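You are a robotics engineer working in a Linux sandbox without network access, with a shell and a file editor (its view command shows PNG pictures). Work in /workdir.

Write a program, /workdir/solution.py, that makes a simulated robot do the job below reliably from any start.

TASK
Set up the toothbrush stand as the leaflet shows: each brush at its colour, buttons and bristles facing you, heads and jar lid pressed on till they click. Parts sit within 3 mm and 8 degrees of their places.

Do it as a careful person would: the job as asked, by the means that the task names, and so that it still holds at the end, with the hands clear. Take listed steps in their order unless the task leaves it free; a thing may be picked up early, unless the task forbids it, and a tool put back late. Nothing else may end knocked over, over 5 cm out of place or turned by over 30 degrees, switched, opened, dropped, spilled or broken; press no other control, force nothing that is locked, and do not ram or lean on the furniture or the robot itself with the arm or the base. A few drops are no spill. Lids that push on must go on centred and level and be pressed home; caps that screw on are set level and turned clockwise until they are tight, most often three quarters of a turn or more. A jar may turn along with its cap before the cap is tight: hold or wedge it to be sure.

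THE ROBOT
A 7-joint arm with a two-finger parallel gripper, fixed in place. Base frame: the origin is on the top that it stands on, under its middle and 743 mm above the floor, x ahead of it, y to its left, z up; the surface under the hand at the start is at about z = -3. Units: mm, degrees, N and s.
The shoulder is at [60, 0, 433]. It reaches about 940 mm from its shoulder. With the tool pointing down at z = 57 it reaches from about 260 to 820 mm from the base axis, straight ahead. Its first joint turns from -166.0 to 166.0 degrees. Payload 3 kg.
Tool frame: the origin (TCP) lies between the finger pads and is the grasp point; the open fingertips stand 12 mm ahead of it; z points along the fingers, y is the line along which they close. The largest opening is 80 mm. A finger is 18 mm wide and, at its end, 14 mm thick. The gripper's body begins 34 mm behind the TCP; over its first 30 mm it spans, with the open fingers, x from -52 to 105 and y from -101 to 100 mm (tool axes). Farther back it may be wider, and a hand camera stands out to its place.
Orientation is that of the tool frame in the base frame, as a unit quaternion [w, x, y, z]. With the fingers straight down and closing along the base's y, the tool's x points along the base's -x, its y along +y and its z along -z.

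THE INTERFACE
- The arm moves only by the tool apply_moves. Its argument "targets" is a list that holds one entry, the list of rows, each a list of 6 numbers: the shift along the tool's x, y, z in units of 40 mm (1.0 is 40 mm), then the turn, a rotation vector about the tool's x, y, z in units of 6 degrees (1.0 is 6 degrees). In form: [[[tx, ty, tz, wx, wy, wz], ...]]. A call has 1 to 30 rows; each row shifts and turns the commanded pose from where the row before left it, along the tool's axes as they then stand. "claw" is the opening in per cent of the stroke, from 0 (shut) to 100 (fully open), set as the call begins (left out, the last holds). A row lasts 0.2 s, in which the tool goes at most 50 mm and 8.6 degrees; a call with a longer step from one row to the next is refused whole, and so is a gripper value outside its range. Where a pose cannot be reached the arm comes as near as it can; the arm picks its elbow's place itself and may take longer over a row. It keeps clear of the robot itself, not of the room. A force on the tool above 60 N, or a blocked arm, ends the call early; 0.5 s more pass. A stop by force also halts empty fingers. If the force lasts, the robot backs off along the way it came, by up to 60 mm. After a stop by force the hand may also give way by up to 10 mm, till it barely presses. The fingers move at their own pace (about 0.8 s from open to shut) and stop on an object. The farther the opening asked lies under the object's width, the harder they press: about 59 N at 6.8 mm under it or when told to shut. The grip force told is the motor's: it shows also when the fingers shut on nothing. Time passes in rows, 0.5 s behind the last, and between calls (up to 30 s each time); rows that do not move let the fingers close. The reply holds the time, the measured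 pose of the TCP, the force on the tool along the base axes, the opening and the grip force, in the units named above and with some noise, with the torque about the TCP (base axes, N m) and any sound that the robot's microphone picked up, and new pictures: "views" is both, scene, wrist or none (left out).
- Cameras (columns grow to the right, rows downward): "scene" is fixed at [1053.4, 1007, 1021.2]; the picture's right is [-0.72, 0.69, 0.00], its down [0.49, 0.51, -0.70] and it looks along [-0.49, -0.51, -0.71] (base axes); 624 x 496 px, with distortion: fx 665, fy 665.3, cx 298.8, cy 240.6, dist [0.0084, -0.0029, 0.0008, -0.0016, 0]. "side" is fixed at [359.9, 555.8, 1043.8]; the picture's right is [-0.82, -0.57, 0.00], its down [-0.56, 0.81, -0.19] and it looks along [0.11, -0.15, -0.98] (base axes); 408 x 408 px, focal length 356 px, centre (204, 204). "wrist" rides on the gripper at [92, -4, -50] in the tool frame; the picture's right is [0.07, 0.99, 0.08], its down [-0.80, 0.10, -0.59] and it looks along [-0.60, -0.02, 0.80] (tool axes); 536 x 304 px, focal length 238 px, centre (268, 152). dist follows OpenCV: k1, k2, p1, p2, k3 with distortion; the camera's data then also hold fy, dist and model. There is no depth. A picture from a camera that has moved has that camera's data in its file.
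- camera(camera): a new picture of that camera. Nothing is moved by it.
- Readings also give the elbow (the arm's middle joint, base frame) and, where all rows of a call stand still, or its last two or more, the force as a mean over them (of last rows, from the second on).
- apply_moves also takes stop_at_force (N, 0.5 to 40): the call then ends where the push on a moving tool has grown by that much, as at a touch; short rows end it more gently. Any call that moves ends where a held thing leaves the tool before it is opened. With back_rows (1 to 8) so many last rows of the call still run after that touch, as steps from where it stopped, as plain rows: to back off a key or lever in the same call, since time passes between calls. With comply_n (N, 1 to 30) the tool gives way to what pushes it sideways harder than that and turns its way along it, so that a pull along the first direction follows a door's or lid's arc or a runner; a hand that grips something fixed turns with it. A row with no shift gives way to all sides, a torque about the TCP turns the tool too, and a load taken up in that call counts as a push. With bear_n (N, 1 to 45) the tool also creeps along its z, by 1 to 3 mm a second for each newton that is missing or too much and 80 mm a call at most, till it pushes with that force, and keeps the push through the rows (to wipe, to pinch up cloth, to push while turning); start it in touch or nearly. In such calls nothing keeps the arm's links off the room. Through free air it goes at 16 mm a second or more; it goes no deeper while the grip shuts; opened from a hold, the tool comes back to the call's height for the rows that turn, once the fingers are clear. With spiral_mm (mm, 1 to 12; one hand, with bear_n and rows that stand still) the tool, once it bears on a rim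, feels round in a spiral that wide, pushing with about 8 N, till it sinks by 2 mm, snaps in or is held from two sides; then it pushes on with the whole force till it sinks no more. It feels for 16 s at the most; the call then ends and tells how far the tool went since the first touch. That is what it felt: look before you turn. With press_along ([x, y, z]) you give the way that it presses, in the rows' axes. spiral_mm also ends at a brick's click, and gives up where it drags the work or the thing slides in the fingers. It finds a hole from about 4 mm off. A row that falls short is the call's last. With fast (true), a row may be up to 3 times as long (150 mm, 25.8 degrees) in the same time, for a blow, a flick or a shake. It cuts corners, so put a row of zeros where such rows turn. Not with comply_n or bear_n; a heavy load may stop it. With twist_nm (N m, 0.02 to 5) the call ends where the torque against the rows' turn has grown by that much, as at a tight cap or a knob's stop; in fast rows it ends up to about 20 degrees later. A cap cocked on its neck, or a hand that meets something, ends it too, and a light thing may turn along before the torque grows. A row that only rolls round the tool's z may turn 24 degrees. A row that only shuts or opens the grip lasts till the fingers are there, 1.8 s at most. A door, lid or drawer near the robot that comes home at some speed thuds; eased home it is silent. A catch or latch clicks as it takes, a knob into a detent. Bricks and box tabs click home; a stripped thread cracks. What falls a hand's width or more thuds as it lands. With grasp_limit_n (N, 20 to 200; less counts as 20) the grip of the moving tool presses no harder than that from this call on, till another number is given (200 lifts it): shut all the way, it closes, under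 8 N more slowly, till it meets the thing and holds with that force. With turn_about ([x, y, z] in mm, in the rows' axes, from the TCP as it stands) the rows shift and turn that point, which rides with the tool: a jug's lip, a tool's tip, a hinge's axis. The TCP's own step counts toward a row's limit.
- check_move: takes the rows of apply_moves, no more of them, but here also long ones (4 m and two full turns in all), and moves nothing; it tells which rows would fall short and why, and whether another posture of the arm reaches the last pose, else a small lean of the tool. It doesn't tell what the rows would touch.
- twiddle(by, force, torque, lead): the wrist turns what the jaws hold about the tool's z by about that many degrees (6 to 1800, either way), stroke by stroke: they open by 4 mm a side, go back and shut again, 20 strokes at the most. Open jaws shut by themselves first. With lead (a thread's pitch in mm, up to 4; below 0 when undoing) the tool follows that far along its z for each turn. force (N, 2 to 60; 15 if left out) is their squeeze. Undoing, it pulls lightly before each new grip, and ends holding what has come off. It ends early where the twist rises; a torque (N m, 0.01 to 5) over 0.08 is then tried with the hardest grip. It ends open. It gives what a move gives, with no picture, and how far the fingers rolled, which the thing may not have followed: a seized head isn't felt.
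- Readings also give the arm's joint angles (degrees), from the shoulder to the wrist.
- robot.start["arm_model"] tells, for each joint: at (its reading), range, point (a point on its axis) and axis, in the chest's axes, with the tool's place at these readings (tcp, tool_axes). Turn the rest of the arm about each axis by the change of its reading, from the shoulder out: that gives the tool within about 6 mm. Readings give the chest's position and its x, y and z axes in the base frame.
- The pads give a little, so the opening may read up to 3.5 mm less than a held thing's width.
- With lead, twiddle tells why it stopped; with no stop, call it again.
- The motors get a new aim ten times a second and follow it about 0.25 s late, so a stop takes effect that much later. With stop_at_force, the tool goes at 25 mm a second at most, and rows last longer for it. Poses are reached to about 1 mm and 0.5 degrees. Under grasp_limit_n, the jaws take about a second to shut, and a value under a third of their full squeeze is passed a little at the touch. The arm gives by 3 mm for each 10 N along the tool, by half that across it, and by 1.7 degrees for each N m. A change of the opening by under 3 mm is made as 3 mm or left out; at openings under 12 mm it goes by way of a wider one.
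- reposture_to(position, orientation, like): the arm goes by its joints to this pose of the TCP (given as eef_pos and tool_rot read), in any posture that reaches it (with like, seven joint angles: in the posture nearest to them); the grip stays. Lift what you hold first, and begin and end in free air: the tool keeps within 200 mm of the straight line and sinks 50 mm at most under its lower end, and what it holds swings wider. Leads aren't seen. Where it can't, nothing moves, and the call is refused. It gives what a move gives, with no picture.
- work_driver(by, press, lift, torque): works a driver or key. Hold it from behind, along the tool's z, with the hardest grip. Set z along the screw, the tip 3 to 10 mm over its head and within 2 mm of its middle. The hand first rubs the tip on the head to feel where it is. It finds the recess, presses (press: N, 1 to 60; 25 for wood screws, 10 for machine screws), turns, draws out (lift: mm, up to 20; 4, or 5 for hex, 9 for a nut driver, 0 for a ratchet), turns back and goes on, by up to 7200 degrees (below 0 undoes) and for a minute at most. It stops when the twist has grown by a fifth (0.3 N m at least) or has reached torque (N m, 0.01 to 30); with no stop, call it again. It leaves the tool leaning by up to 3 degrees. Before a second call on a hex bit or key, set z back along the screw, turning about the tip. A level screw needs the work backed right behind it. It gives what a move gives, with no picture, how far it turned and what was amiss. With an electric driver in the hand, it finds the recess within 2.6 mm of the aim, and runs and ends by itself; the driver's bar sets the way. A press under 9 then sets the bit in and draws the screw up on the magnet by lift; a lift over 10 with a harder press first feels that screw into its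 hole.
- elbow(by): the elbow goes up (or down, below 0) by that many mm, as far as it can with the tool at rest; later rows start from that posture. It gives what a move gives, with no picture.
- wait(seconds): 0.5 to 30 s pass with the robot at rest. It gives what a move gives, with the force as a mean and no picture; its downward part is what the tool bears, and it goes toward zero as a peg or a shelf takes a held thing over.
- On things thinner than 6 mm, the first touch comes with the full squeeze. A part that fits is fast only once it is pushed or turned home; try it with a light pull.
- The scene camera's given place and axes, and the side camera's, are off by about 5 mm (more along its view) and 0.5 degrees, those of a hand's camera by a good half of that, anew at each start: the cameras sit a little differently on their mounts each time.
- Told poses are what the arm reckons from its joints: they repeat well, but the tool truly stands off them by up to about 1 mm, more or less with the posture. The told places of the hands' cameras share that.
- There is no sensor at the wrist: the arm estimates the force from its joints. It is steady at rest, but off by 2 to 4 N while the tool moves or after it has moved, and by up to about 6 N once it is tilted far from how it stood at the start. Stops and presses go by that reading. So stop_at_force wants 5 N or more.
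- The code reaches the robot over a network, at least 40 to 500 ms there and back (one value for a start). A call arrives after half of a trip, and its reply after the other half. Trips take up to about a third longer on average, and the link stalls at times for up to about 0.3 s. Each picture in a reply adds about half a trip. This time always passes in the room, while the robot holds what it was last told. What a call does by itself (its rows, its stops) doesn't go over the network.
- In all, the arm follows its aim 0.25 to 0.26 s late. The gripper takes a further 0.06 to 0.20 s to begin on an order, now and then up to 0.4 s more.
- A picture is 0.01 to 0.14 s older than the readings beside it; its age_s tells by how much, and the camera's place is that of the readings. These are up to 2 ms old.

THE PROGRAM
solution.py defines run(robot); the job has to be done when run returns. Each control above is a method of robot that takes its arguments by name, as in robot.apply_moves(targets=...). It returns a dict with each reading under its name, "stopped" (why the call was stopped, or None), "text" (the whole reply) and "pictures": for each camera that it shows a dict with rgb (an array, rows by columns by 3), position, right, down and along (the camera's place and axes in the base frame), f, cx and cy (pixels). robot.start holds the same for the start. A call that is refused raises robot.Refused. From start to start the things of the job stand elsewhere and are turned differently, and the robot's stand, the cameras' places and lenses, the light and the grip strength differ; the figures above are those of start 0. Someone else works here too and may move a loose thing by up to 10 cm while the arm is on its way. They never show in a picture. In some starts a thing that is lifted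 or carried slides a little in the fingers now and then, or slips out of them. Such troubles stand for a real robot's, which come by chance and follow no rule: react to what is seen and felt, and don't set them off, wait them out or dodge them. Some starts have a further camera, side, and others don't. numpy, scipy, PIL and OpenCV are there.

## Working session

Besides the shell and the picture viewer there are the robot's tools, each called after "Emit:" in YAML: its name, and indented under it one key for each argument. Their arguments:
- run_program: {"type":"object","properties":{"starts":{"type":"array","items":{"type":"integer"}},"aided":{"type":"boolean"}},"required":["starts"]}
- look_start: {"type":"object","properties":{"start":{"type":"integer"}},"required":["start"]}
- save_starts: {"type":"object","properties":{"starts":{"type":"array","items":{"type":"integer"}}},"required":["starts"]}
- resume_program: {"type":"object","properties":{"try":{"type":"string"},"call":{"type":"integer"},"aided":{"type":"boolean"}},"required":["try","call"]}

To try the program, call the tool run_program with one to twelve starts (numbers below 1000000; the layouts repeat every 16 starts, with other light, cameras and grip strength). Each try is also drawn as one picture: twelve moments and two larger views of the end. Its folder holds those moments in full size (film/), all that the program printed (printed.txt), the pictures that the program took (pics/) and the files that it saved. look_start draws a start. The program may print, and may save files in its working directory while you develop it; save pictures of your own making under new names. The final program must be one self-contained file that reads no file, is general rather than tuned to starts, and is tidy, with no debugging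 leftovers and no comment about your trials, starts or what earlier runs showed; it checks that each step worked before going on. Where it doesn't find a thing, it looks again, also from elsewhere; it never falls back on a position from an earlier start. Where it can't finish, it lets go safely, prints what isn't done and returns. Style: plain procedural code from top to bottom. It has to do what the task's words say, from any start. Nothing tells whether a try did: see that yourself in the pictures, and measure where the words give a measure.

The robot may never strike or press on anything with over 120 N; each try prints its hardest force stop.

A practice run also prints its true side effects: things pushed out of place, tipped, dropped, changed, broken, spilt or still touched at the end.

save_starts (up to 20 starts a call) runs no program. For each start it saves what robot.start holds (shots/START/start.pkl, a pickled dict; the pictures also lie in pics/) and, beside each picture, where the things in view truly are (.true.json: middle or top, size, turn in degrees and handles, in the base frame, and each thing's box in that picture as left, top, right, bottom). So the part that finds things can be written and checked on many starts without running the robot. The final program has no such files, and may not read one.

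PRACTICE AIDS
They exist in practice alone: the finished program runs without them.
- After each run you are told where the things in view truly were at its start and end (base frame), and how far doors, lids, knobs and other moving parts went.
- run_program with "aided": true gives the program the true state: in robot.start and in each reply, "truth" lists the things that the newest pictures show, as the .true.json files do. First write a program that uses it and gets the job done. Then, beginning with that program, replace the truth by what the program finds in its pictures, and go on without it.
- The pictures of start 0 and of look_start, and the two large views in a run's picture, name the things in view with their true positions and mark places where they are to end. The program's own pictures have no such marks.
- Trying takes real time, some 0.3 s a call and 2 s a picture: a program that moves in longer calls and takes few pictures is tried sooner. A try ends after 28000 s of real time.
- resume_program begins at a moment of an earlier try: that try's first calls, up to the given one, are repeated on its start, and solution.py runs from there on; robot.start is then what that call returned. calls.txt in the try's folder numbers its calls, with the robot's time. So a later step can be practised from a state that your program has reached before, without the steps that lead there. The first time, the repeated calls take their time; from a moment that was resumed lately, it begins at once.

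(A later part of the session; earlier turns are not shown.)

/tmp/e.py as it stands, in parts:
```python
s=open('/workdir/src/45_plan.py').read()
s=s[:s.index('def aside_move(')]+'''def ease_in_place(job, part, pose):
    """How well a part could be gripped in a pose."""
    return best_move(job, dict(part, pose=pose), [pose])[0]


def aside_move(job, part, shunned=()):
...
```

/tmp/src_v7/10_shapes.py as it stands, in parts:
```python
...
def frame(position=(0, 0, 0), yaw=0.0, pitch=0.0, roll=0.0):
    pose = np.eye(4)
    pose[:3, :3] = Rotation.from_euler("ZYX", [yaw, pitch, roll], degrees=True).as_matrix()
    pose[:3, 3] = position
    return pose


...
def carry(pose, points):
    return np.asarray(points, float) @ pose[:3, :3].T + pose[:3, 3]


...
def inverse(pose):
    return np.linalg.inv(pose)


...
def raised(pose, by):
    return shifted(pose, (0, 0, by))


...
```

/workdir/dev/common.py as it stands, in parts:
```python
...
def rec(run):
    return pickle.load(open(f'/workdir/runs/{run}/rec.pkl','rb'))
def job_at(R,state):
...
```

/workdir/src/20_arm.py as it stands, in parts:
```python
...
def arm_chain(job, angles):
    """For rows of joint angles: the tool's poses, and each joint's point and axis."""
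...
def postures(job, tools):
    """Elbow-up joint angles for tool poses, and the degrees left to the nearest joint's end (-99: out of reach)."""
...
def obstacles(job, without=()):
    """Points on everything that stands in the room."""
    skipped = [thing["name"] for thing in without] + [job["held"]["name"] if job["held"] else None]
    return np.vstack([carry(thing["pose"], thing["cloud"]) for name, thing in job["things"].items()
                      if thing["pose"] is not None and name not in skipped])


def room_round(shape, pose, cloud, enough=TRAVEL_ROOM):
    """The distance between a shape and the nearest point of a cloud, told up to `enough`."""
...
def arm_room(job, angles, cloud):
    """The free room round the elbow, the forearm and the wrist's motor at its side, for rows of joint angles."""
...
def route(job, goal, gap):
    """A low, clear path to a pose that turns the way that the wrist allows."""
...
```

```bash
cd /workdir && cat src/50_handling.py
```

```text
# ---------------------------------------------------------------- picking up

def read_tags(job, rail, view):
    """Notes which way round the rail is and which hole has which colour's tag. Tells whether they could be read."""
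    patch = np.array(list(product(range(-9, 10, 3), (TAG_Y - 1.5, TAG_Y + 1.5), [RAIL_TOP])))
    for pose in ways_round(rail, rail["pose"], False):
        pixels = np.array([project(view, carry(pose, (patch + (x, 0, 0)) * job["size"])) for x in HOLES_X])
        match = np.array([pick_out(paint_map(job, view, colour), pixels).mean(axis=1) for colour in BRUSH_COLOURS])
        colours, holes = linear_sum_assignment(match, maximize=True)
        if np.sort(match[colours, holes])[1] > 0.4:
            rail["pose"], job["holes"] = pose, {colour: HOLES_X[hole] for colour, hole in zip(BRUSH_COLOURS, holes)}
            return True
    return False


def confirm(job, part, views):
    """Measures a part again where it is believed to be."""
    trust, pose = measure_again(job, part, views)
    if trust < job["least_trust"]:
        raise Trouble(f"the {part['name']} is not where it was")
    part["pose"] = pose


def size_up(job, part):
    """Looks at a part and its neighbours till its place and its way round are known.

    Gives the last picture, and whether the way round was seen in it.
    """
    views, kind = [], part["kind"] if standing(part) else None
    for turn in (0, 26, -26, 0, 70, -70):
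        middle = middle_of(part)
        side = yaw_of(part["pose"]) - 90 if kind in ("handle", "rail") else swing_and_side(job["tool"])[1]
        views.append(look_at(job, middle, side + turn, 38 if kind == "handle" else 13, 230))
        for other in job["parts"]:
            if other is part or not other["placed"] and np.linalg.norm(middle_of(other) - middle) < 170:
                if in_plain_sight(job, other, views[-1]):
                    confirm(job, other if other is part else dict(other), views[-1:])
        if kind == "handle":
            if fit_button(job, part, views[-1]):
                return views[-1], True
            guess_button(job, part, views)
            if fit_button(job, part, views[-1]):
                return views[-1], True
        elif kind != "rail" or read_tags(job, part, views[-1]):
            return views[-1], True
    if kind == "rail":
        raise Trouble("the rail's colour tags could not be read")
    return views[-1], False


def opening_for(job, part, hold):
    """An opening that shares the free room evenly between the fingers' inner and outer sides."""
    least = width_in(part, hold) + LEAST_PLAY
    room = room_round(finger_shapes(least), part["pose"] @ hold, obstacles(job, [part]))
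    return min(80.0, least + np.clip(room - LEAST_PLAY / 2, 0, 12 if standing(part) else 4))


def drawn_back(part, tool, height):
    """A tool pose drawn up between the fingers' planes, till it is so far above a part."""
    way = np.array([0, 0, 1]) - tool[2, 1] * tool[:3, 1]
    return shifted(tool, way / way[2] * (carry(part["pose"], part["cloud"])[:, 2].max() + height - tool[2, 3]))


def arrive(job, goal, gap=None):
    if not travel(job, goal, gap):
        raise Trouble("the arm fell short of its goal")


def shut_on(job, part, width):
    """Closes the fingers on a part; on the soft tube, in small steps till they just hold it."""
    for opening in width + np.array([2.8, -0.4, -3.6, -6.6]) if part["kind"] == "tube" else [0]:
        stand_still(job, 3, claw=max(opening, 0) / 0.8, grasp_limit_n=GRIPS[part["kind"]][2])
        if stand_still(job)["grip_force"] > (1.5 if opening < width - 2 else 3):
            return max(width - 11, 2) < job["gap"] < width + 4
    return False


def pick_up(job, part, hold, view):
    """Grips a part and lifts it clear. At a fallen part, the fingers feel for what it lies on."""
    part["tried"].append(part["pose"] @ hold)
    arrive(job, drawn_back(part, part["pose"] @ hold, 30), opening_for(job, part, hold))
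    close_view, before = snap(job), part["pose"]
    confirm(job, part, [close_view])
    confirm(job, part, [view, close_view])
    if part["kind"] == "tube" and standing(part):    # its turn showed best from above
        part["pose"] = part["pose"] @ frame(yaw=yaw_of(before) - yaw_of(part["pose"]))
    tool, (deeper, step) = part["pose"] @ hold, (0, 4) if standing(part) else (2, 2)
    go_straight(job, drawn_back(part, tool, 17))
    if not go_straight(job, raised(tool, -deeper), step, stop_at_force=7):
        if job["tool"][2, 3] > tool[2, 3] + 3 - deeper:
            part["tried"].append(tool)
            raise Trouble(f"the fingers met something at the {part['name']}")
        go_straight(job, raised(job["tool"], 0.6))
    if not shut_on(job, part, width_in(part, hold)):
        raise Trouble(f"the fingers missed the {part['name']}")
    part["taken_from"] = part["pose"]
    job.update(held=part, grip=inverse(centred(part, inverse(part["pose"]) @ job["tool"])), least_gap=0.6 * job["gap"])
    job["squash"] = max(1 - (job["gap"] + 1.2) / width_in(part, hold), 0) if part["kind"] == "tube" else 0.0
    go_straight(job, raised(job["tool"], 30), 8)
    part["tried"] = []


def sweep(job, part, touch, goal):
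    """Pushes or draws a part towards a pose with the fingertips."""
    tool = part["pose"] @ touch
    part["tried"].append(tool)
    arrive(job, raised(tool, 45), LEAST_PLAY / 2)
    if not go_straight(job, raised(tool, 5), 4, stop_at_force=6):
        raise Trouble(f"the fingers met something at the {part['name']}")
    go_straight(job, raised(tool, -3), 1.5, stop_at_force=6)
    go_straight(job, shifted(job["tool"], (goal - part["pose"])[:3, 3]), 4, stop_at_force=12)
    go_straight(job, raised(job["tool"], 45), 12)


# ---------------------------------------------------------------- putting in place

# The offsets at which a part is tried while it does not go in. The second lands on the rim, and so finds its height.
FEELING_STEPS = [(0, 0), (4, 0), (0, 0)] + [carry(frame(yaw=angle), (radius, 0, 0))[:2]
                                            for radius, step in ((1.3, 60), (2.6, 45)) for angle in range(0, 360, step)]


def set_grip(job, pose):
    job["held"]["pose"], job["grip"] = pose, inverse(job["tool"]) @ pose


def slipped_poses(job, view, axes, swings):
    """Of the poses that the held part may have slid or swung into, the few that suit a picture's edges best."""
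    part, dice = job["held"], np.random.default_rng(0)
    slides = [slide for slide in np.arange(-14 * swings, 32, 0.5)
              if not slide or width_in(part, inverse(raised(part["pose"], -slide)) @ job["tool"]) > job["gap"] - 1]
    steps = np.outer(np.repeat(slides, 1 + 80 * swings), np.eye(6)[2])
    steps += swings * dice.normal(size=steps.shape) * (4, 0, 0, 0, 14, 0) * dice.random(steps.shape)
    poses = axes @ [small_move(step) for step in steps] @ inverse(axes) @ part["pose"]
    chosen = []
    for n in np.argsort(-edge_match(job, part, poses, view))[:400]:
        if all(np.abs(steps[n] - steps[other]).max() > 1.5 for other in chosen):
            chosen.append(n)
    return poses[chosen[:12]]


def measure_grip(job, view):
    """Measures how the part sits in the fingers; a slide or swing must show clearly. Gives the outline's support."""
    part, believed = job["held"], job["held"]["pose"]
    axes = tool_frame(job["tool"][:3, 3], bearing(job["tool"][:3, 1]) + 90)
    upset, fallen = tilt_of(part["taken_from"]) > (3, STANDING_TILT)
    swing, spin = 3 if upset or part["kind"] == "rail" else 0.5, 2 * (part["kind"] in ("rail", "head"))
    slack = np.array([1, 0.5, 1, 0.5, swing, spin])
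    sideways, level, sliding = slack * [(0.05, 1, 0.05, 1, 0.05, 1), (1, 1, 0.05, 1, 1, 1), (0.05, 1, 1, 1, 0.2, 1)]
    starts = believed, best_fit(job, part, believed, [view], sideways, axes)[0]
    fits = [(fit_outline(job, part, start, [view], level, axes)[1], start) for start in starts]
    unmoved = starts[int(fits[1][0] > max(fits[0][0] + 0.05, FOUND))]
    set_grip(job, unmoved)
    for swings, freedom, doubt in ((False, sliding, 0.09), (True, slack, 0.25)):
        for start in slipped_poses(job, view, axes, swings):
            pose, support, _ = fit_outline(job, part, start, [view], freedom, axes, (3, 2, 1, 1))
            fits.append(((support - doubt - 0.2 * fallen) * (support > 0.6), pose))
    start = most_trusted(fits)[1]
    start = start if np.linalg.norm((start - unmoved)[:3, 3]) > 1.8 else unmoved
    pose, support = best_fit(job, part, start, [view], level, axes)
    nearer = (pose - start)[:3, 3] @ axes[:3, 0]
    if part["kind"] not in ("rail", "head") and not upset and abs(nearer) < 4:    # one picture tells distance poorly
        pose = shifted(pose, -0.7 * nearer * axes[:3, 0])
    set_grip(job, pose if support > 0.55 else believed)
    return support


def measure_base(job, base, view):
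    """Measures the thing that a part goes on."""
    turn = 0.5 * (base["kind"] in ("stand", "rail"))
    pose, support = best_fit(job, base, base["pose"], [view], (2, 2, 0.15, 0, 0, turn))
    if support < job["least_trust"] + 0.05:
        raise Trouble(f"the {base['name']} is not where it was")
    if base["kind"] == "stand":
        move_stand(job, pose)
    base["pose"] = pose


def settle(job, goal):
    """Goes gently to a pose and makes up what the joints' friction leaves. Tells whether nothing was touched."""
    for _ in range(3):
        if not go_straight(job, goal, 3, stop_at_force=6):
            return False
        if np.hypot(*(goal - job["tool"])[:2, 3]) < 0.4 and np.linalg.norm(turn_of(inverse(goal) @ job["tool"])) < 0.3:
            break
    return True


def lower(job, goal, rim):
    """Lowers the held part towards a pose till it touches, past a rim of that height. Gives the height that is left."""
    part = job["held"]
    tool = goal @ inverse(job["grip"])
    go_straight(job, raised(tool, max(job["tool"][2, 3] - tool[2, 3], rim + 4)), 5)
    if settle(job, raised(tool, rim + 3)):
        go_straight(job, raised(tool, -1 if part["kind"] == "tube" else -14), 1.5, stop_at_force=6)
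    return job["tool"][2, 3] - tool[2, 3]


def press(job, force):
    """Presses straight down, allowing for the arm giving twice as much along the tool as across it."""
    stand_still(job, 6, bear_n=force, press_along=unit(-job["tool"][2, :3] * (1, 1, 2)).tolist())


def press_till_click(job, clicks):
    """Presses ever harder till there are more than so many clicks, then eases off. Tells whether anything gave."""
    height = job["tool"][2, 3]
    for force in (14, 22, 30, 38, 45):
        if job["clicks"] == clicks:
            press(job, force)
    if job["clicks"] == clicks:
        go_straight(job, raised(job["tool"], -3), 0.5)
    press(job, 3)
    return job["clicks"] > clicks or job["tool"][2, 3] < height - 2


def let_go(job):
    """Opens the fingers and draws them up over the part."""
    part, job["held"] = job["held"], None
    stand_still(job, 3, claw=max(opening_for(job, part, inverse(job["grip"])), min(job["gap"] + 8, 80)) / 0.8)
    go_straight(job, drawn_back(part, job["tool"], 30), 12)


def push_on_top(job, part, clicks):
    """Presses a part home with the shut fingertips."""
    side, lean = swing_and_side(job["tool"])[1], np.degrees(np.arcsin(job["tool"][2, 0]))
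    tip = tool_frame(carry(part["pose"], (0, 0, part["high"][2])), side, lean) @ frame((np.clip(lean, -9, 9), 0, -12))
    go_straight(job, raised(tip, 20), 5)
    stand_still(job, 4, claw=0)
    go_straight(job, tip, 2, stop_at_force=6)
    press_till_click(job, clicks)
    go_straight(job, raised(tip, 20), 5)
    stand_still(job, 3, claw=60)


def put_down(job, goal):
    """Carries the held part to a pose on the table or a board and sets it down by feel."""
    arrive(job, raised(goal, 36) @ inverse(job["grip"]))
    measure_grip(job, snap(job))
    lower(job, goal, 11)
    let_go(job)


def take_aim(job, part):
    """Measures the held part and what it goes on in one picture. Gives the support of the part's outline."""
    view = snap(job)
    support = measure_grip(job, view)
    measure_base(job, job["things"][part["base"]], view)
    return support


def lower_by_feel(job, part, turn, depth):
    """Lowers a part till it is felt to be in its seat, and presses it home. Tells whether it went in."""
    clicks, must_click = job["clicks"], part["kind"] in CLICKING
    for number, aside in enumerate(FEELING_STEPS):
        if number in (0, 2):
            take_aim(job, part)
        height = lower(job, shifted(seat_of(job, part) @ turn, (*aside, 0)), depth)
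        if height < -9:    # it went past its seat without a touch
            go_straight(job, raised(job["tool"], depth + TRAVEL_ROOM - height), 5)
            break
        inside = height < depth - (2.5 if part["kind"] != "lid" else 1.2) and number != 1
        if inside and (not must_click or press_till_click(job, clicks) or height < 6):
            for force in (12, 3) if height > 2 and not must_click else ():
                press(job, force)
            return True
        if inside or height > depth + 1.5:    # it stands on the rim, so the grip's height was misjudged
            set_grip(job, raised(part["pose"], depth - height))
        go_straight(job, raised(job["tool"], 4 + depth * (number < 2)), 5)
    return False


def lower_by_sight(job, part, turn, depth):
    """Lowers a part that is held too lightly for a touch to be felt. Tells whether a picture shows it in its seat."""
    for _ in range(3):
        support = take_aim(job, part)
        lower(job, seat_of(job, part) @ turn, depth)
        if measure_grip(job, snap(job)) > 0.6 * support and at_seat(job, part, part["pose"]):
            return True
        go_straight(job, raised(job["tool"], depth + TRAVEL_ROOM), 5)
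    return False


def put_in(job, part, turn):
    """Carries the held part to its seat, lowers it in, presses it home where it has to click, and lets go."""
    depth, clicks, grip = GRIPS[part["kind"]][3] * job["size"], job["clicks"], job["grip"]
    for _ in range(2):
        arrive(job, raised(seat_of(job, part) @ turn, depth + TRAVEL_ROOM) @ inverse(grip))
        if (lower_by_sight if part["kind"] == "tube" else lower_by_feel)(job, part, turn, depth):
            break
        set_grip(job, job["tool"] @ grip)
    else:
        raise Trouble(f"the {part['name']} did not go in")
    part["pose"] = seat_of(job, part) @ turn
    let_go(job)
    if part["kind"] in CLICKING and job["clicks"] == clicks:
        push_on_top(job, part, clicks)
        if job["clicks"] == clicks:
            raise Trouble(f"the {part['name']} did not click")


def check_fit(job, part):
    """Makes sure that a part is in its seat and faces the right way, by a picture or, if that is unclear, by more."""
    turns_freely = part["kind"] in ("handle", "tube")
    view, turn_seen = size_up(job, part) if turns_freely else (snap(job), False)
    turned = min(abs(wrap(yaw_of(part["pose"]) - yaw_of(seat_of(job, part)) - turn)) for turn in free_turns(part))
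    trust, part["pose"] = measure_again(job, part, [view])
    if trust < FOUND:
        take_stock(job, middle_of(part))
    if not at_seat(job, part, part["pose"]):
        raise Trouble(f"the {part['name']} is off its seat")
    if turn_seen and turned > (4 if part["tries"] < 3 else 7):
        part["placed"] = False
        raise Trouble(f"the {part['name']} is turned by {turned:.0f} degrees")
```

```bash
cd /workdir && cat dev/common.py | head -80; ls runs/035_start111 runs/035_start111/film; sed -n 170,185p runs/035_start111/calls.txt | cut -c1-260; cat runs/035_start111/printed.txt | head -30
```

```text
import sys,pickle,glob,time,types,os
os.environ.setdefault('OMP_NUM_THREADS','1'); os.environ.setdefault('OPENBLAS_NUM_THREADS','1')
for f in sorted(glob.glob('/workdir/src/[1-9]*.py')): exec(compile(open(f).read(),f,'exec'))
np.set_printoptions(precision=2,suppress=True,linewidth=190)
TN={'rail':'white brush rail','cup':'teal rinsing cup','tube':'pink toothpaste tube','timer':'orange sand timer','jar':'white floss pick jar','lid':'bamboo jar lid','stand':'toothbrush stand'}
for c in BRUSH_COLOURS:
    for k in ('handle','head'): TN[f'{c} {k}']=f'{c} toothbrush {k}'
def tpose(T,n):
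    t=T[TN[n]]; return frame((*t['centre'][:2],t['foot_top_z'][0]),t['yaw'])
def load(f):
    d=pickle.load(open(f,'rb')); job=new_job(types.SimpleNamespace(start=d['start']))
    return d,job
SURV=sorted(glob.glob('/workdir/runs/00[56]_*/survey.pkl'))
def load2(f):
    d,job=load(f); job['size']=d['size']; job['table']=job['floor'][:]=d['stand'][2,3]
    job['things']['stand']=new_thing('stand',resized(SHAPES['stand'],d['size']),d['stand'],'stand')
    if 'leaflet' in d: job['things']['leaflet']=d['leaflet']
    job['grey']={'wrist':stand_grey(job,d['views']),'scene':stand_grey(job,d['scenes'])}
    return d,job,new_parts(job)
def overlay(job,th,pose,v,size=300):
    P,_=visible_outline(job,th,pose,v); allp=project(v,carry(pose,th['cloud'])); allp=np.clip(allp,0,v['rgb'].shape[1::-1])
    lo,hi=allp.min(0),allp.max(0); c=(lo+hi)/2; k=size/((hi-lo).max()+16); sg=-1 if v['on_hand'] else 1
    M=np.array([[sg*k,0,size/2-sg*k*c[0]],[0,sg*k,size/2-sg*k*c[1]]])
    m=cv2.warpAffine(np.ascontiguousarray(v['rgb'][...,::-1]),M,(size,size),flags=cv2.INTER_CUBIC); m=(255*(m/255.)**.75).astype(np.uint8)
    for p in project(v,carry(pose,P))@M[:,:2].T+M[:,2]: cv2.circle(m,tuple(np.round(p*8).astype(int)),5,(255,255,0),-1,cv2.LINE_AA,3)
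    return m
def sheet(O,n,f='/workdir/v/a.png'):
    O=list(O)+[0*O[0]]*(-len(O)%n); cv2.imwrite(f,np.vstack([np.hstack(O[i:i+n]) for i in range(0,len(O),n)]))
def rec(run):
    return pickle.load(open(f'/workdir/runs/{run}/rec.pkl','rb'))
def job_at(R,state):
    import copy
    job=new_job(types.SimpleNamespace(start=R['start'])); T=state['things']
    job.update(copy.deepcopy({k:v for k,v in state.items() if k!='things'}))
    if 'leaflet' in T: job['things']['leaflet']=new_thing('leaflet',T['leaflet']['shape'],spacing=10)
    if 'stand' in T: job['things']['stand']=new_thing('stand',resized(SHAPES['stand'],job['size']),None,'stand')
    job['parts']=new_parts(job)
    for n in T:
        if 'collar' in n: job['things'][n]=new_thing(n,resized(COLLAR,job['size']))
    for n,t in T.items():
        if n in job['things']: job['things'][n].update(copy.deepcopy(t))
    job['held']=job['held'] and job['things'][job['held']]
    return job
def at(R,n):
    v,s,T,call=R['views'][n]; return dict(v),job_at(R,s),T
def show(v,k=1.0,txt=''):
    m=np.ascontiguousarray(v['rgb'][::-1,::-1,::-1] if v['on_hand'] else v['rgb'][...,::-1]); m=cv2.resize(m,(int(536*k),int(304*k)),interpolation=cv2.INTER_CUBIC); m=(255*(m/255.)**.8).astype(np.uint8); cv2.putText(m,txt or 'v%d'%v['n'],(3,15),0,.5,(255,255,255)); return m
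def crop(v,pts,size=260,txt=''):
    allp=np.clip(project(v,pts),0,v['rgb'].shape[1::-1]); lo,hi=allp.min(0),allp.max(0); c=(lo+hi)/2; k=size/((hi-lo).max()+16); sg=-1 if v['on_hand'] else 1
    M=np.array([[sg*k,0,size/2-sg*k*c[0]],[0,sg*k,size/2-sg*k*c[1]]])
    m=cv2.warpAffine(np.ascontiguousarray(v['rgb'][...,::-1]),M,(size,size),flags=cv2.INTER_CUBIC); m=(255*(m/255.)**.8).astype(np.uint8); cv2.putText(m,txt,(3,14),0,.45,(255,255,255)); return m
def fix_leaflet(R,job):
    V=[dict(x[0]) for x in R['views'][:5] if x[0]['on_hand']]
    pairs,rays=matched_features(V); miss,places,st=crossings(np.array([v['pose'] for v in V]),pairs,rays)
    job['things']['leaflet']=spot_leaflet(job,V,places[(np.abs(miss)*238<.7)&(st>.15)])
runs/035_start111:
calls.txt
film
film.png
log.txt
pics
printed.txt
rec.pkl
solution.py
texts.txt

runs/035_start111/film:
00_0s.png
01_66s.png
02_92s.png
03_170s.png
04_242s.png
05_305s.png
06_440s.png
07_554s.png
08_764s.png
09_1067s.png
10_1195s.png
11_1378s.png
170 477.3 s apply_moves
171 478.2 s apply_moves
172 479.5 s apply_moves
173 483.0 s apply_moves
174 484.7 s apply_moves
175 485.6 s apply_moves
176 487.3 s apply_moves
177 493.4 s apply_moves
178 494.7 s apply_moves
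179 496.2 s apply_moves
180 501.4 s apply_moves
181 502.3 s apply_moves
182 504.0 s apply_moves
183 506.5 s apply_moves
184 507.6 s apply_moves
185 508.6 s apply_moves
Setback: the red handle slipped out of the fingers
Setback: the arm met something on its way
Setback: the red handle slipped out of the fingers
Setback: there is no room to grip the green head
Setback: there is no room to grip the green head
Setback: there is no room to grip the green head
Setback: there is no room to grip the green head
Setback: there is no room to grip the green head
Setback: there is no room to grip the green head
Setback: there is no room to grip the green head
Setback: there is no room to grip the green head
Setback: there is no room to grip the green head
Setback: there is no room to grip the green head
Setback: there is no room to grip the green head
Setback: there is no room to grip the green head
Not fitted: green head, cup, tube, timer, jar, lid
WORST xy,z,yaw,tilt [541.8 146.5 101.   94. ] green head [541.8 146.5 101.   94. ] cup [450.6   7.8   0.    0. ] tube [310.8   7.8  15.    0. ] timer [354.5   7.8   0.    0. ] jar [225.4   7.8   0.    0. ] lid [75.6 35.8  0.   0. ]
calls 450 pics 120 cpu 501
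```

```bash
cd /workdir && cat dev/hook.py; cat sh.sh; ./sh.sh 035_start111 160 190 . 220
```

```text
# ================= dev hook
import pickle as _pk, time as _tm, traceback as _tb, copy as _cp
np.set_printoptions(precision=2,suppress=True,linewidth=220)
_L=[]; _V=[]; _T={}; _J=[None]; _N=[0]; _D=[0]; _S=[]; _TX=[]
_TN={'rail':'white brush rail','cup':'teal rinsing cup','tube':'pink toothpaste tube','timer':'orange sand timer','jar':'white floss pick jar','lid':'bamboo jar lid','stand':'toothbrush stand'}
for _c in BRUSH_COLOURS:
    for _k in ('handle','head'): _TN[f'{_c} {_k}']=f'{_c} toothbrush {_k}'
def _f(a):
    if isinstance(a,dict): return a.get('name') or ('v%s'%a.get('n') if 'rgb' in a else 'job')
    if isinstance(a,np.ndarray) and a.shape==(4,4):
        if a[2,2]<-0.3: sw,sd=swing_and_side(a); return 'T[%.1f %.1f %.1f s%.1f l%.1f]'%(*a[:3,3],sd,np.degrees(np.linalg.norm(sw)))
        return 'P[%.1f %.1f %.1f y%.1f t%.1f]'%(*a[:3,3],yaw_of(a),tilt_of(a))
    if isinstance(a,(list,tuple)): return '('+' '.join(_f(x) for x in a[:7])+')'
    if isinstance(a,(float,np.floating)): return '%.2f'%a
    return str(a)[:60]
def _log(s): _L.append('%4d %s%s'%(_N[0],'  '*_D[0],s))
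def _tr(n):
    t=_T.get(_TN.get(n)); return '' if not t else ' TRUE[%g %g %g y%g t%g]'%(*t['centre'][:2],t['foot_top_z'][0],t['yaw'],t.get('tilt',0))
def _state(job):
    s={k:_cp.deepcopy(v) for k,v in job.items() if k not in ('robot','things','hand','held','reply','parts','views','floor','inland','spots')}
    s.update({k:job[k] for k in ('floor','inland','spots') if k in job}); s['reply']={k:v for k,v in job['reply'].items() if k not in('pictures','truth')}; _J[0]=job
    s['held']=job['held'] and job['held']['name']
    s['things']={n:{k:_cp.deepcopy(v) for k,v in t.items() if k not in (('cloud','samples','views') if n=='leaflet' else ('cloud','samples','shape','low','high','middle','views'))} for n,t in job['things'].items()}
    return s
def _wrap(name,quiet=False):
    fn=globals().get(name)
    if fn is None: return
    def w(*a,**k):
        _log(name+' '+' '.join(_f(x) for x in a[1:])+(' '+_f(a[1]['pose']) if len(a)>1 and isinstance(a[1],dict) and 'name' in a[1] else '')); at=len(_L); _D[0]+=1; t=_tm.process_time()
        if name in('pick_up','put_in','make_move','plan','take_stock','put_down'): _S.append((name,_f(a[1]) if len(a)>1 else '',_N[0],_state(a[0])))
        try: r=fn(*a,**k)
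        except Exception as e: _log('!! '+repr(e)); raise
        finally: _D[0]-=1
        tail=' -> '+_f(r)+(' '+_f(a[1]['pose'])+_tr(a[1]['name']) if len(a)>1 and isinstance(a[1],dict) and 'name' in a[1] and not quiet else '')+(' %.0fs'%(_tm.process_time()-t) if _tm.process_time()-t>2 else '')
        if at==len(_L): _L[-1]+=tail
        else: _log('/'+name+tail)
        return r
    globals()[name]=w
class _R:
    def __init__(s,r): s._r=r; s.start=r.start; s.Refused=r.Refused
    def __getattr__(s,n):
        def call(**k):
            r=getattr(s._r,n)(**k); _N[0]+=1
            for t in r.get('truth') or []: _T[t['name']]=t
            snd=[l for l in r['text'].split('\n') if any(x in l for x in ('sound','click','snap','thud','heard','spiral','felt','sank'))]
            _log('. %s n%d %s p%s F%s gap%.1f g%.0f %s %s'%(n[:5],len(k.get('targets',[[]])[0]),' '.join(f'{a}={_f(b)}' for a,b in k.items() if a!='targets'),np.array(r['eef_pos']),np.array(r['ft_force']),r['finger_gap'],r['grip_force'],(r['stopped'] or '')[:46],' '.join(snd))+(' q%s'%np.round(r['joint angles']).astype(int) if 'views' in k else ''))
            if r['stopped'] and 'as much as' not in r['stopped']: _TX.append(r['text'])
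            return r
        return call
_snap=snap
def snap(job,*a,**k):
    v=_snap(job,*a,**k); v['n']=len(_V); _V.append((v,_state(job),dict(_T),_N[0])); _L[-1]+=' =v%d'%v['n']; return v
for _n in 'survey_stand survey next_part find_again plan size_up pick_up put_in fit_button put_down sweep sweep_move take_stock check_fit push_on_top aside_move back_off measure_grip lower lower_by_sight'.split(): _wrap(_n)
_best_fit=best_fit
def best_fit(job,thing,pose,views,*a,**k):
    r=_best_fit(job,thing,pose,views,*a,**k)
    if len(views)<3: _log('fit %s %s %s -> %s %.2f%s'%(thing['name'],_f(views),_f(pose),_f(r[0]),r[1],_tr(thing['name'])))
    return r
_search=search
def search(job,part,views,*a,**k):
    r=_search(job,part,views,*a,**k); _log('search %s %d views %s -> %s%s'%(part['name'],len(views),_f(a[1:]),_f(r),_tr(part['name']))); return r
_measure_again=measure_again
def measure_again(job,part,views):
    r=_measure_again(job,part,views)
    if len(views)>2 or r[0]<.6: _log('again %s %s -> %s%s'%(part['name'],_f(views),_f(r),_tr(part['name'])))
    return r
def _judge():
    job=_J[0]; t=_T.get(_TN['stand'])
    if not t or not job or not job['holes']: return
    def tp(n): t=_T[_TN[n]]; return frame((*t['centre'][:2],t['foot_top_z'][0]),t['yaw'])
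    for n in _TN: job['things'][n]['pose']=tp(n)
    bad=[]; w=np.zeros(4)
    for p in job['parts']:
        m=inverse(seat_of(job,p))@p['pose']
        e=np.array([np.hypot(m[0,3],m[1,3]+2.2*(p['kind']=='head')),abs(m[2,3]),min(abs(wrap(yaw_of(m)-x)) for x in free_turns(p))*(len(free_turns(p))<3),_T[_TN[p['name']]].get('tilt',0)]); w=np.maximum(w,e)
        if (e>(2.5,1.6,5,3)).any(): bad.append('%s %s'%(p['name'],e.round(1)))
    print('WORST xy,z,yaw,tilt',w.round(1),*bad)
_run=run
def run(robot):
    for t in robot.start.get('truth') or []: _T[t['name']]=t
    try: _run(_R(robot))
    except Exception: print(_tb.format_exc()[-200:]); _log(_tb.format_exc())
    open('texts.txt','w').write('\n\n'.join(_TX))
    open('log.txt','w').write('\n'.join(_L)+'\n')
    _pk.dump(dict(start=robot.start,states=_S,views=[({k:v[k] for k in ('rgb','told','on_hand','pose','tool','gap','focal','centre','n')},s,t,n) for v,s,t,n in _V]),open('rec.pkl','wb'))
    _judge()
    print('calls',_N[0],'pics',len(_V),'cpu',round(_tm.process_time()))
#!/bin/sh
# sh.sh run fromcall tocall [grep] [width]
awk -v a=$2 -v b=$3 '$1>=a&&$1<=b' /workdir/runs/$1/log.txt | sed 's/ apply / /; s/stop_at_force/saf/; s/grasp_limit_n/gl/; s/views=wrist/pic/; s/press_along=([^)]*)//; s/: the force on the tool.*//; s/  */ /g; s/ P\[[^]]*\] TRUE/ TRUE/; s/claw=100.00//' | grep -E "${4:-.}" | cut -c1-${5:-160}
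 160 . elbow n0 by=100 p[807.6 98.9 60.3] F[ 0.1 -1.9 -0.4] gap38.6 g0 
 161 . n13  p[849.4 8.4 236.4] F[ 0.6 -2.8 -0.6] gap79.9 g0 
 162 . n1 pic p[849.4 8.4 236.6] F[ 0.6 -2.9 -0.6] gap79.9 g0 q[ -20 58 29 66 -16 54 -144] =v39
 163 . elbow n0 by=100 p[849.4 8.5 236.6] F[ 0.3 -1.4 -0.1] gap79.9 g0 
 164 . n17  p[789.9 105.7 251.4] F[ 0. -1.3 1.5] gap79.9 g0 
 165 . n1 pic p[790. 105.8 251.5] F[ 0.3 -1.3 1.1] gap79.9 g0 q[ 17 55 -9 59 -7 77 -27] =v40
 166 . n20  p[835.4 169.4 240.2] F[ 0.2 -1.8 1. ] gap79.9 g0 
 167 . n1 pic p[835.3 169.3 240. ] F[ 1. -1.9 1.1] gap79.9 g0 q[ 23 65 -22 47 20 72 110] =v41
 167 again red handle (v39 v40 v41) -> (0.93 P[816.7 91.8 17.3 y-34.7 t90.9]) TRUE[770 146 -3 y-135 t91]
 167 again red head (v39 v40 v41) -> (0.98 P[842.1 270.9 3.9 y122.0 t0.7]) TRUE[843 272 5 y123 t0]
 167 again green head (v39 v40 v41) -> (0.89 P[924.6 269.9 2.2 y-78.9 t94.3]) TRUE[962 278 -9 y-79 t94]
 167 /take_stock -> None
 167 next_part -> red handle
 167 size_up red handle P[816.7 91.8 17.3 y-34.7 t90.9]
 168 . n5  p[770. 140.4 212.5] F[ 0.8 -2.6 0.7] gap79.9 g0 
 169 . n1 pic p[770.1 140.2 212.4] F[ 0.8 -2.6 0.6] gap79.9 g0 q[ 22 45 -17 88 38 48 88] =v42
 169 fit red handle (v42) P[816.7 91.8 17.3 y-34.7 t90.9] -> P[817.0 92.0 17.3 y-34.3 t90.9] 0.85 TRUE[770 146 -3 y-135 t91]
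 169 /size_up -> (v42 True) TRUE[770 146 -3 y-135 t91]
 169 plan red handle P[817.0 92.0 17.3 y-34.3 t90.9]
 169 aside_move red handle P[817.0 92.0 17.3 y-34.3 t90.9] -> (0.70 P[-7.9 -0.0 73.3 y0.2 t97.5] P[816.0 -24.0 -5.6 y60.0 t0.0]) TRUE[770 146 -3 y-135 t91]
 169 /plan -> (aside red handle P[-7.9 -0.0 73.3 y0.2 t97.5] P[816.0 -24.0 -5.6 y60.0 t0.0]) TRUE[770 146 -3 y-135 t91]
 169 pick_up red handle P[-7.9 -0.0 73.3 y0.2 t97.5] v42 P[817.0 92.0 17.3 y-34.3 t90.9]
 170 . n11 claw=48.03 p[768.9 147. 61.1] F[ 0.4 -1. 1.3] gap38.4 g0 
 171 . n1 pic p[768.5 147. 60.6] F[ 0.5 -1. 1.2] gap38.4 g0 q[ 28 64 -18 79 15 36 56] =v43
 171 fit red handle (v43) P[817.0 92.0 17.3 y-34.3 t90.9] -> P[816.9 91.7 17.3 y-34.3 t90.9] 0.82 TRUE[770 146 -3 y-135 t91]
 171 fit red handle (v42 v43) P[816.9 91.7 17.3 y-34.3 t90.9] -> P[816.6 92.1 17.4 y-17.1 t90.4] 0.82 TRUE[770 146 -3 y-135 t91]
 172 . n2 p[768.2 146.7 48.7] F[-1.4 -0.1 1. ] gap38.4 g0 
 173 . n14 saf=7 p[767.6 146.8 21.7] F[ 0.2 -2.1 -0.4] gap38.4 g0 
 174 . n3 claw=0.00 gl=200 p[767.7 146.9 21.9] F[ 0.4 -2.1 0.4] gap24.5 g46 
 175 . n1 p[767.7 146.9 21.9] F[ 0. -1.3 -0.2] gap24.5 g46 
 176 . n5 p[767.3 147.2 51.7] F[ 0.5 -0.9 -1.6] gap24.5 g46 
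 176 /pick_up -> None TRUE[769 145 27 y-135 t91]
 176 put_down P[816.0 -24.0 -5.6 y60.0 t0.0]
 177 . n30 p[817.6 -31.6 251.7] F[-1. -4.3 -5.8] gap24.5 g46 stopped in row 26
 177 !! Trouble('the arm met something on its way')
 177 back_off 
 178 . n3 p[819.2 -29.5 253.5] F[ 2.9 -4.9 -0.1] gap24.5 g47 
 179 . n4 p[819.3 -29.5 268.6] F[ 3. -2.7 -2.7] gap24.5 g46 
 179 put_down P[816.6 92.1 17.4 y-17.1 t90.4]
 180 . n21 p[767.7 146.1 57.4] F[-0.3 -2.5 -1.3] gap24.5 g46 
 181 . n1 pic p[767.7 146.6 57.7] F[ 0.2 -1.8 -0.7] gap24.5 g45 q[ 26 64 -17 79 14 36 58] =v44
 181 measure_grip v44
 181 fit red handle (v44) P[815.9 91.3 53.2 y-1.9 t90.3] -> P[815.7 91.1 53.4 y-14.3 t90.5] 0.54 TRUE[770 145 33 y-136 t91]
 181 fit red handle (v44) P[815.9 91.3 53.2 y-1.9 t90.3] -> P[816.3 90.7 53.0 y17.1 t90.2] 0.57 TRUE[770 145 33 y-136 t91]
 181 /measure_grip -> 0.57
 181 lower P[816.6 92.1 17.4 y-17.1 t90.4] 11
 182 . n2 p[767.6 148.1 57.6] F[-0.4 -2.1 -0.2] gap24.5 g46 
 183 . n9 saf=6 p[768.3 147.8 36.2] F[ 0.5 -1.2 -1.3] gap24.5 g46 
 184 . n2 saf=6 p[767.1 147.5 35.5] F[-0.1 -1.7 -1.1] gap24.5 g46 
 185 . n2 saf=6 p[767.4 148.3 35.9] F[ 0.2 -2.2 -2.2] gap24.5 g46 
 186 . n20 saf=6 p[767.8 148.2 21.7] F[1.7 0.7 0.9] gap24.5 g46 stopped in row 12
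 186 /lower -> -0.19
 187 . n3 claw=48.20 p[767.8 148.2 21.6] F[1.6 0.4 1.4] gap38.4 g0 
 188 . n5 p[767.9 147.6 60.5] F[-0.1 -1.4 -0.4] gap38.4 g0 
 188 /put_down -> None
 189 . n13 p[768.5 149. 235.2] F[ 0.9 -0.4 -0.1] gap38.4 g0 
 189 /back_off -> None
 189 take_stock [816. -24. -5.6]
 190 . n30  p[831.5 -87.9 215.8] F[ 0.6 -2.6 -0.1] gap79.9 g0 
```

```bash
cd /workdir && cat runs/035_start111/texts.txt | head -60; cat > /tmp/t111.py <<'E'
exec(open('/workdir/dev/common.py').read())
R=rec('035_start111')
st=[s for s in R['states'] if s[0]=='put_down' and s[2]==176][0]
job=job_at(R,st[3])
L=job['things']['leaflet']; print(L['pose'],L['shape'])
q=np.array([[-20.6,51.4,8.1,82.5,82.4,65.9,56.1]])
tools,pts,axes=arm_chain(job,q); print(tools[0]); print(pts[0]); print(axes[0])
cloud=obstacles(job); print('arm_room',arm_room(job,q,cloud))
lc=carry(L['pose'],L['cloud']); print(lc.min(0),lc.max(0))
print('leaflet room',arm_room(job,q,lc), room_round(job['hand']['shape'],tools[0],lc,100))
for n,t in job['things'].items():
    if t['pose'] is not None: 
        c=carry(t['pose'],t['cloud']); print(n,t['pose'][:3,3],arm_room(job,q,c),room_round(job['hand']['shape'],tools[0],c,100))
goal=raised(frame((816,-24,-5.6),60),36)@inverse(job['grip'])
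p=route(job,goal,job['gap']); a,s=postures(job,p); r=arm_room(job,a,cloud)
for i in range(len(p)): print(i,p[i][:3,3],a[i],round(r[i]),round(room_round(job['hand']['shape'],p[i],lc,100)))
print({k:v for k,v in R['views'][43][2].items() if 'leaf' in k})
E
python /tmp/t111.py
```

```text
clock: 185.3
eef_pos: [733.1, 237.4, 145.5]
tool_rot: [-0.003, 0.991, 0.134, -0.004]
ft_force: [0.2, -2.5, -0.5]
mean force: [0.23, -2.52, -0.55]
torque: [0.08, 0.02, 0.08]
finger_gap: 0.0
grip_force: 35.0
joint angles: [-3.8, 56.4, 29.7, 82.7, -32.0, 49.9, -159.5]
elbow: [365.1, 21.0, 548.1]
joints allow a turn about the tool's z of: [310.0, -60.0]
chest position: [0.1, -0.1, 433.0]
chest axes: [[1.0, 0.0, 0.0], [0.0, 1.0, 0.0], [0.0, 0.0, 1.0]]
stopped in row 1: the held thing left the tool; the commanded pose is now the measured one

clock: 493.4
eef_pos: [817.6, -31.6, 251.7]
tool_rot: [-0.342, 0.707, 0.366, 0.499]
ft_force: [-1.0, -4.3, -5.8]
torque: [0.49, 0.29, 0.33]
finger_gap: 24.5
grip_force: 45.9
joint angles: [-20.6, 51.4, 8.1, 82.5, 82.4, 65.9, 56.1]
elbow: [342.9, -93.9, 566.0]
joints allow a turn about the tool's z of: [60.0, -260.0]
chest position: [0.2, -0.3, 433.0]
chest axes: [[1.0, -0.0003, -0.0002], [0.0003, 1.0, 0.0003], [0.0002, -0.0003, 1.0]]
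stops so far: 1, the hardest at 78 N
stopped in row 26: the force on the tool passed its limit at 78 N (the readings are from after the stop); the commanded pose is now the measured one

clock: 617.0
eef_pos: [817.2, 48.1, 134.1]
tool_rot: [0.002, 0.996, 0.092, -0.001]
ft_force: [-1.0, -0.7, -0.2]
torque: [0.02, -0.1, 0.04]
finger_gap: 3.6
grip_force: 45.5
joint angles: [-13.0, 65.1, 26.2, 65.4, -29.2, 55.7, -174.3]
elbow: [378.1, -36.1, 499.1]
joints allow a turn about the tool's z of: [320.0, -40.0]
chest position: [0.1, -0.1, 433.0]
chest axes: [[1.0, 0.0, 0.0], [0.0, 1.0, 0.0], [0.0, 0.0, 1.0]]
stops so far: 1, the hardest at 78 N
stopped in row 5: the held thing left the tool; the commanded pose is now the measured one[[ -0.99   0.15   0.09 468.85]
 [ -0.17  -0.85  -0.49  47.25]
 [  0.    -0.5    0.86  -6.15]
 [  0.     0.     0.     1.  ]] [{'levels': array([[  0.  ,   0.2 , 215.8 ,   1.8 ],
       [312.16,   0.2 , 215.8 ,   1.8 ]]), 'at': array([0., 0.]), 'hole': False, 'rims': (0, -1), 'paint': 'own'}]
[[  0.23   0.86   0.46 817.49]
 [  0.18  -0.5    0.85 -31.16]
 [  0.96  -0.12  -0.27 251.63]
 [  0.     0.     0.     1.  ]]
[[  60.1    -0.1   433.  ]
 [  60.1    -0.1   433.  ]
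 [ 291.33  -86.97  630.16]
 [ 343.07  -94.03  566.3 ]
 [ 671.83 -161.89  362.46]
 [ 671.83 -161.89  362.46]
 [ 771.91 -116.06  278.33]]
[[ 0.    0.    1.  ]
 [ 0.35  0.94  0.  ]
 [ 0.73 -0.27  0.62]
 [ 0.27  0.96  0.11]
 [ 0.72 -0.12 -0.69]
 [ 0.67 -0.13  0.73]
 [ 0.46  0.85 -0.27]]
arm_room [54.23]
[ 255.77 -145.55   -7.15] [708.59  85.65 264.86]
leaflet room [54.23] -10.021605280299077
robot [0. 0. 0.] [293.06] 100.0
leaflet [468.85  47.25  -6.15] [54.23] -10.021605280299077
stand [458.05 235.42  -5.65] [293.06] 100.0
rail [457.21 198.21  11.71] [293.06] 100.0
red handle [815.78  92.11  47.24] [293.06] 100.0
yellow handle [486.4  193.54  11.48] [293.06] 100.0
green handle [426.75 195.76  11.82] [293.06] 100.0
blue handle [367.5  196.13  12.16] [293.06] 100.0
red head [842.06 270.94   3.88] [293.06] 100.0
yellow head [775.7  295.17   4.49] [293.06] 100.0
green head [924.63 269.87   2.2 ] [293.06] 100.0
blue head [700.85 329.92   4.09] [293.06] 100.0
cup [102.17 293.81   4.15] [293.06] 100.0
tube [171.61 273.65   4.58] [293.06] 100.0
timer [ 78.99 344.63   4.12] [293.06] 100.0
jar [154.83 355.42   4.1 ] [293.06] 100.0
lid [131.73 427.29   4.18] [293.06] 100.0
red collar [734.25 236.99   4.79] [293.06] 100.0
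yellow collar [681.74 260.69   4.84] [293.06] 100.0
green collar [787.06 213.61   4.77] [293.06] 100.0
blue collar [839.4  189.98   4.63] [293.06] 100.0
0 [769.68 138.18  54.52] [12.58 63.69 -1.51 76.   -2.15 39.29 66.36] 176 32
1 [771.76 130.29  65.92] [ 9.84 63.    0.5  74.81  0.76 42.9  65.47] 196 31
2 [773.72 122.85  83.7 ] [ 7.35 61.53  2.19 74.29  3.57 46.42 64.9 ] 221 34
3 [776.1  113.83  99.69] [ 4.44 60.66  4.04 73.17  7.01 50.17 64.47] 241 35
4 [778.48 104.8  109.58] [ 1.59 60.64  5.77 71.75 10.45 53.24 64.24] 65 33
5 [780.86  95.78 121.24] [-1.21 60.4   7.4  70.74 13.94 55.96 64.18] 52 32
6 [783.24  86.75 142.76] [-3.97 58.97  8.87 70.65 17.62 58.77 64.38] 47 36
7 [785.62  77.73 173.02] [-6.66 56.59 10.15 71.2  21.54 61.66 64.87] 53 40
8 [788.    68.71 199.09] [-9.32 54.71 11.41 71.73 25.56 63.88 65.38] 62 38
9 [790.37  59.68 220.31] [-11.97  53.29  12.7   72.42  29.67  65.32  65.73] 70 37
10 [792.75  50.66 238.85] [-14.59  52.05  14.02  73.38  33.92  66.15  65.86] 348 38
11 [795.13  41.63 251.81] [-17.21  51.25  15.44  74.6   38.28  66.24  65.56] 351 38
12 [797.51  32.61 260.51] [-19.82  50.8   16.95  76.02  42.77  65.79  64.75] 350 35
13 [799.89  23.58 271.04] [-22.34  50.13  18.41  77.67  47.52  65.28  63.67] 350 35
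14 [802.27  14.56 277.05] [-24.83  49.9   19.97  79.35  52.4   64.43  61.97] 345 32
15 [804.65   5.54 283.13] [-27.23  49.7   21.49  81.07  57.51  63.63  59.86] 341 29
16 [807.03  -3.49 292.78] [-29.44  49.17  22.82  82.85  62.96  63.14  57.56] 339 31
17 [809.41 -12.51 299.35] [-31.57  49.04  24.18  84.48  68.51  62.7   54.7 ] 334 30
18 [811.72 -21.28 305.9 ] [-33.49  48.98  25.4   85.97  74.06  62.55  51.62] 329 29
19 [813.57 -28.3  303.54] [-35.19  49.99  26.76  86.75  78.14  62.36  48.48] 318 21
20 [813.57 -28.3  283.56] [-35.9   52.63  27.92  85.84  76.94  61.51  47.33] 62 0
21 [813.57 -28.3  263.58] [-36.57  55.38  29.08  84.76  75.59  60.65  46.29] 49 -20
22 [813.57 -28.3  243.61] [-37.2   58.25  30.22  83.5   74.1   59.81  45.39] 37 -29
23 [813.57 -28.3  223.63] [-37.75  61.22  31.32  82.07  72.48  59.01  44.61] 27 -23
24 [813.57 -28.3  203.65] [-38.19  64.26  32.35  80.44  70.76  58.29  43.97] 19 -17
25 [813.57 -28.3  183.67] [-38.51  67.37  33.27  78.6   68.99  57.68  43.46] 15 -10
26 [813.57 -28.3  163.69] [-38.68  70.53  34.06  76.53  67.21  57.21  43.07] 15 -3
27 [813.57 -28.3  143.71] [-38.66  73.74  34.7   74.2   65.46  56.93  42.8 ] 15 4
28 [813.57 -28.3  123.73] [-38.45  76.97  35.17  71.57  63.77  56.86  42.66] 16 12
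29 [813.57 -28.3  103.75] [-38.    80.26  35.48  68.58  62.2   57.02  42.63] 15 19
{'brush stand leaflet': {'name': 'brush stand leaflet', 'centre': [486.0, -50.0, 127.0], 'size': [420.0, 193.0, 265.0], 'yaw': -170.0, 'tilt': 0, 'foot_top_z': [-5.0, 260.0]}}
```

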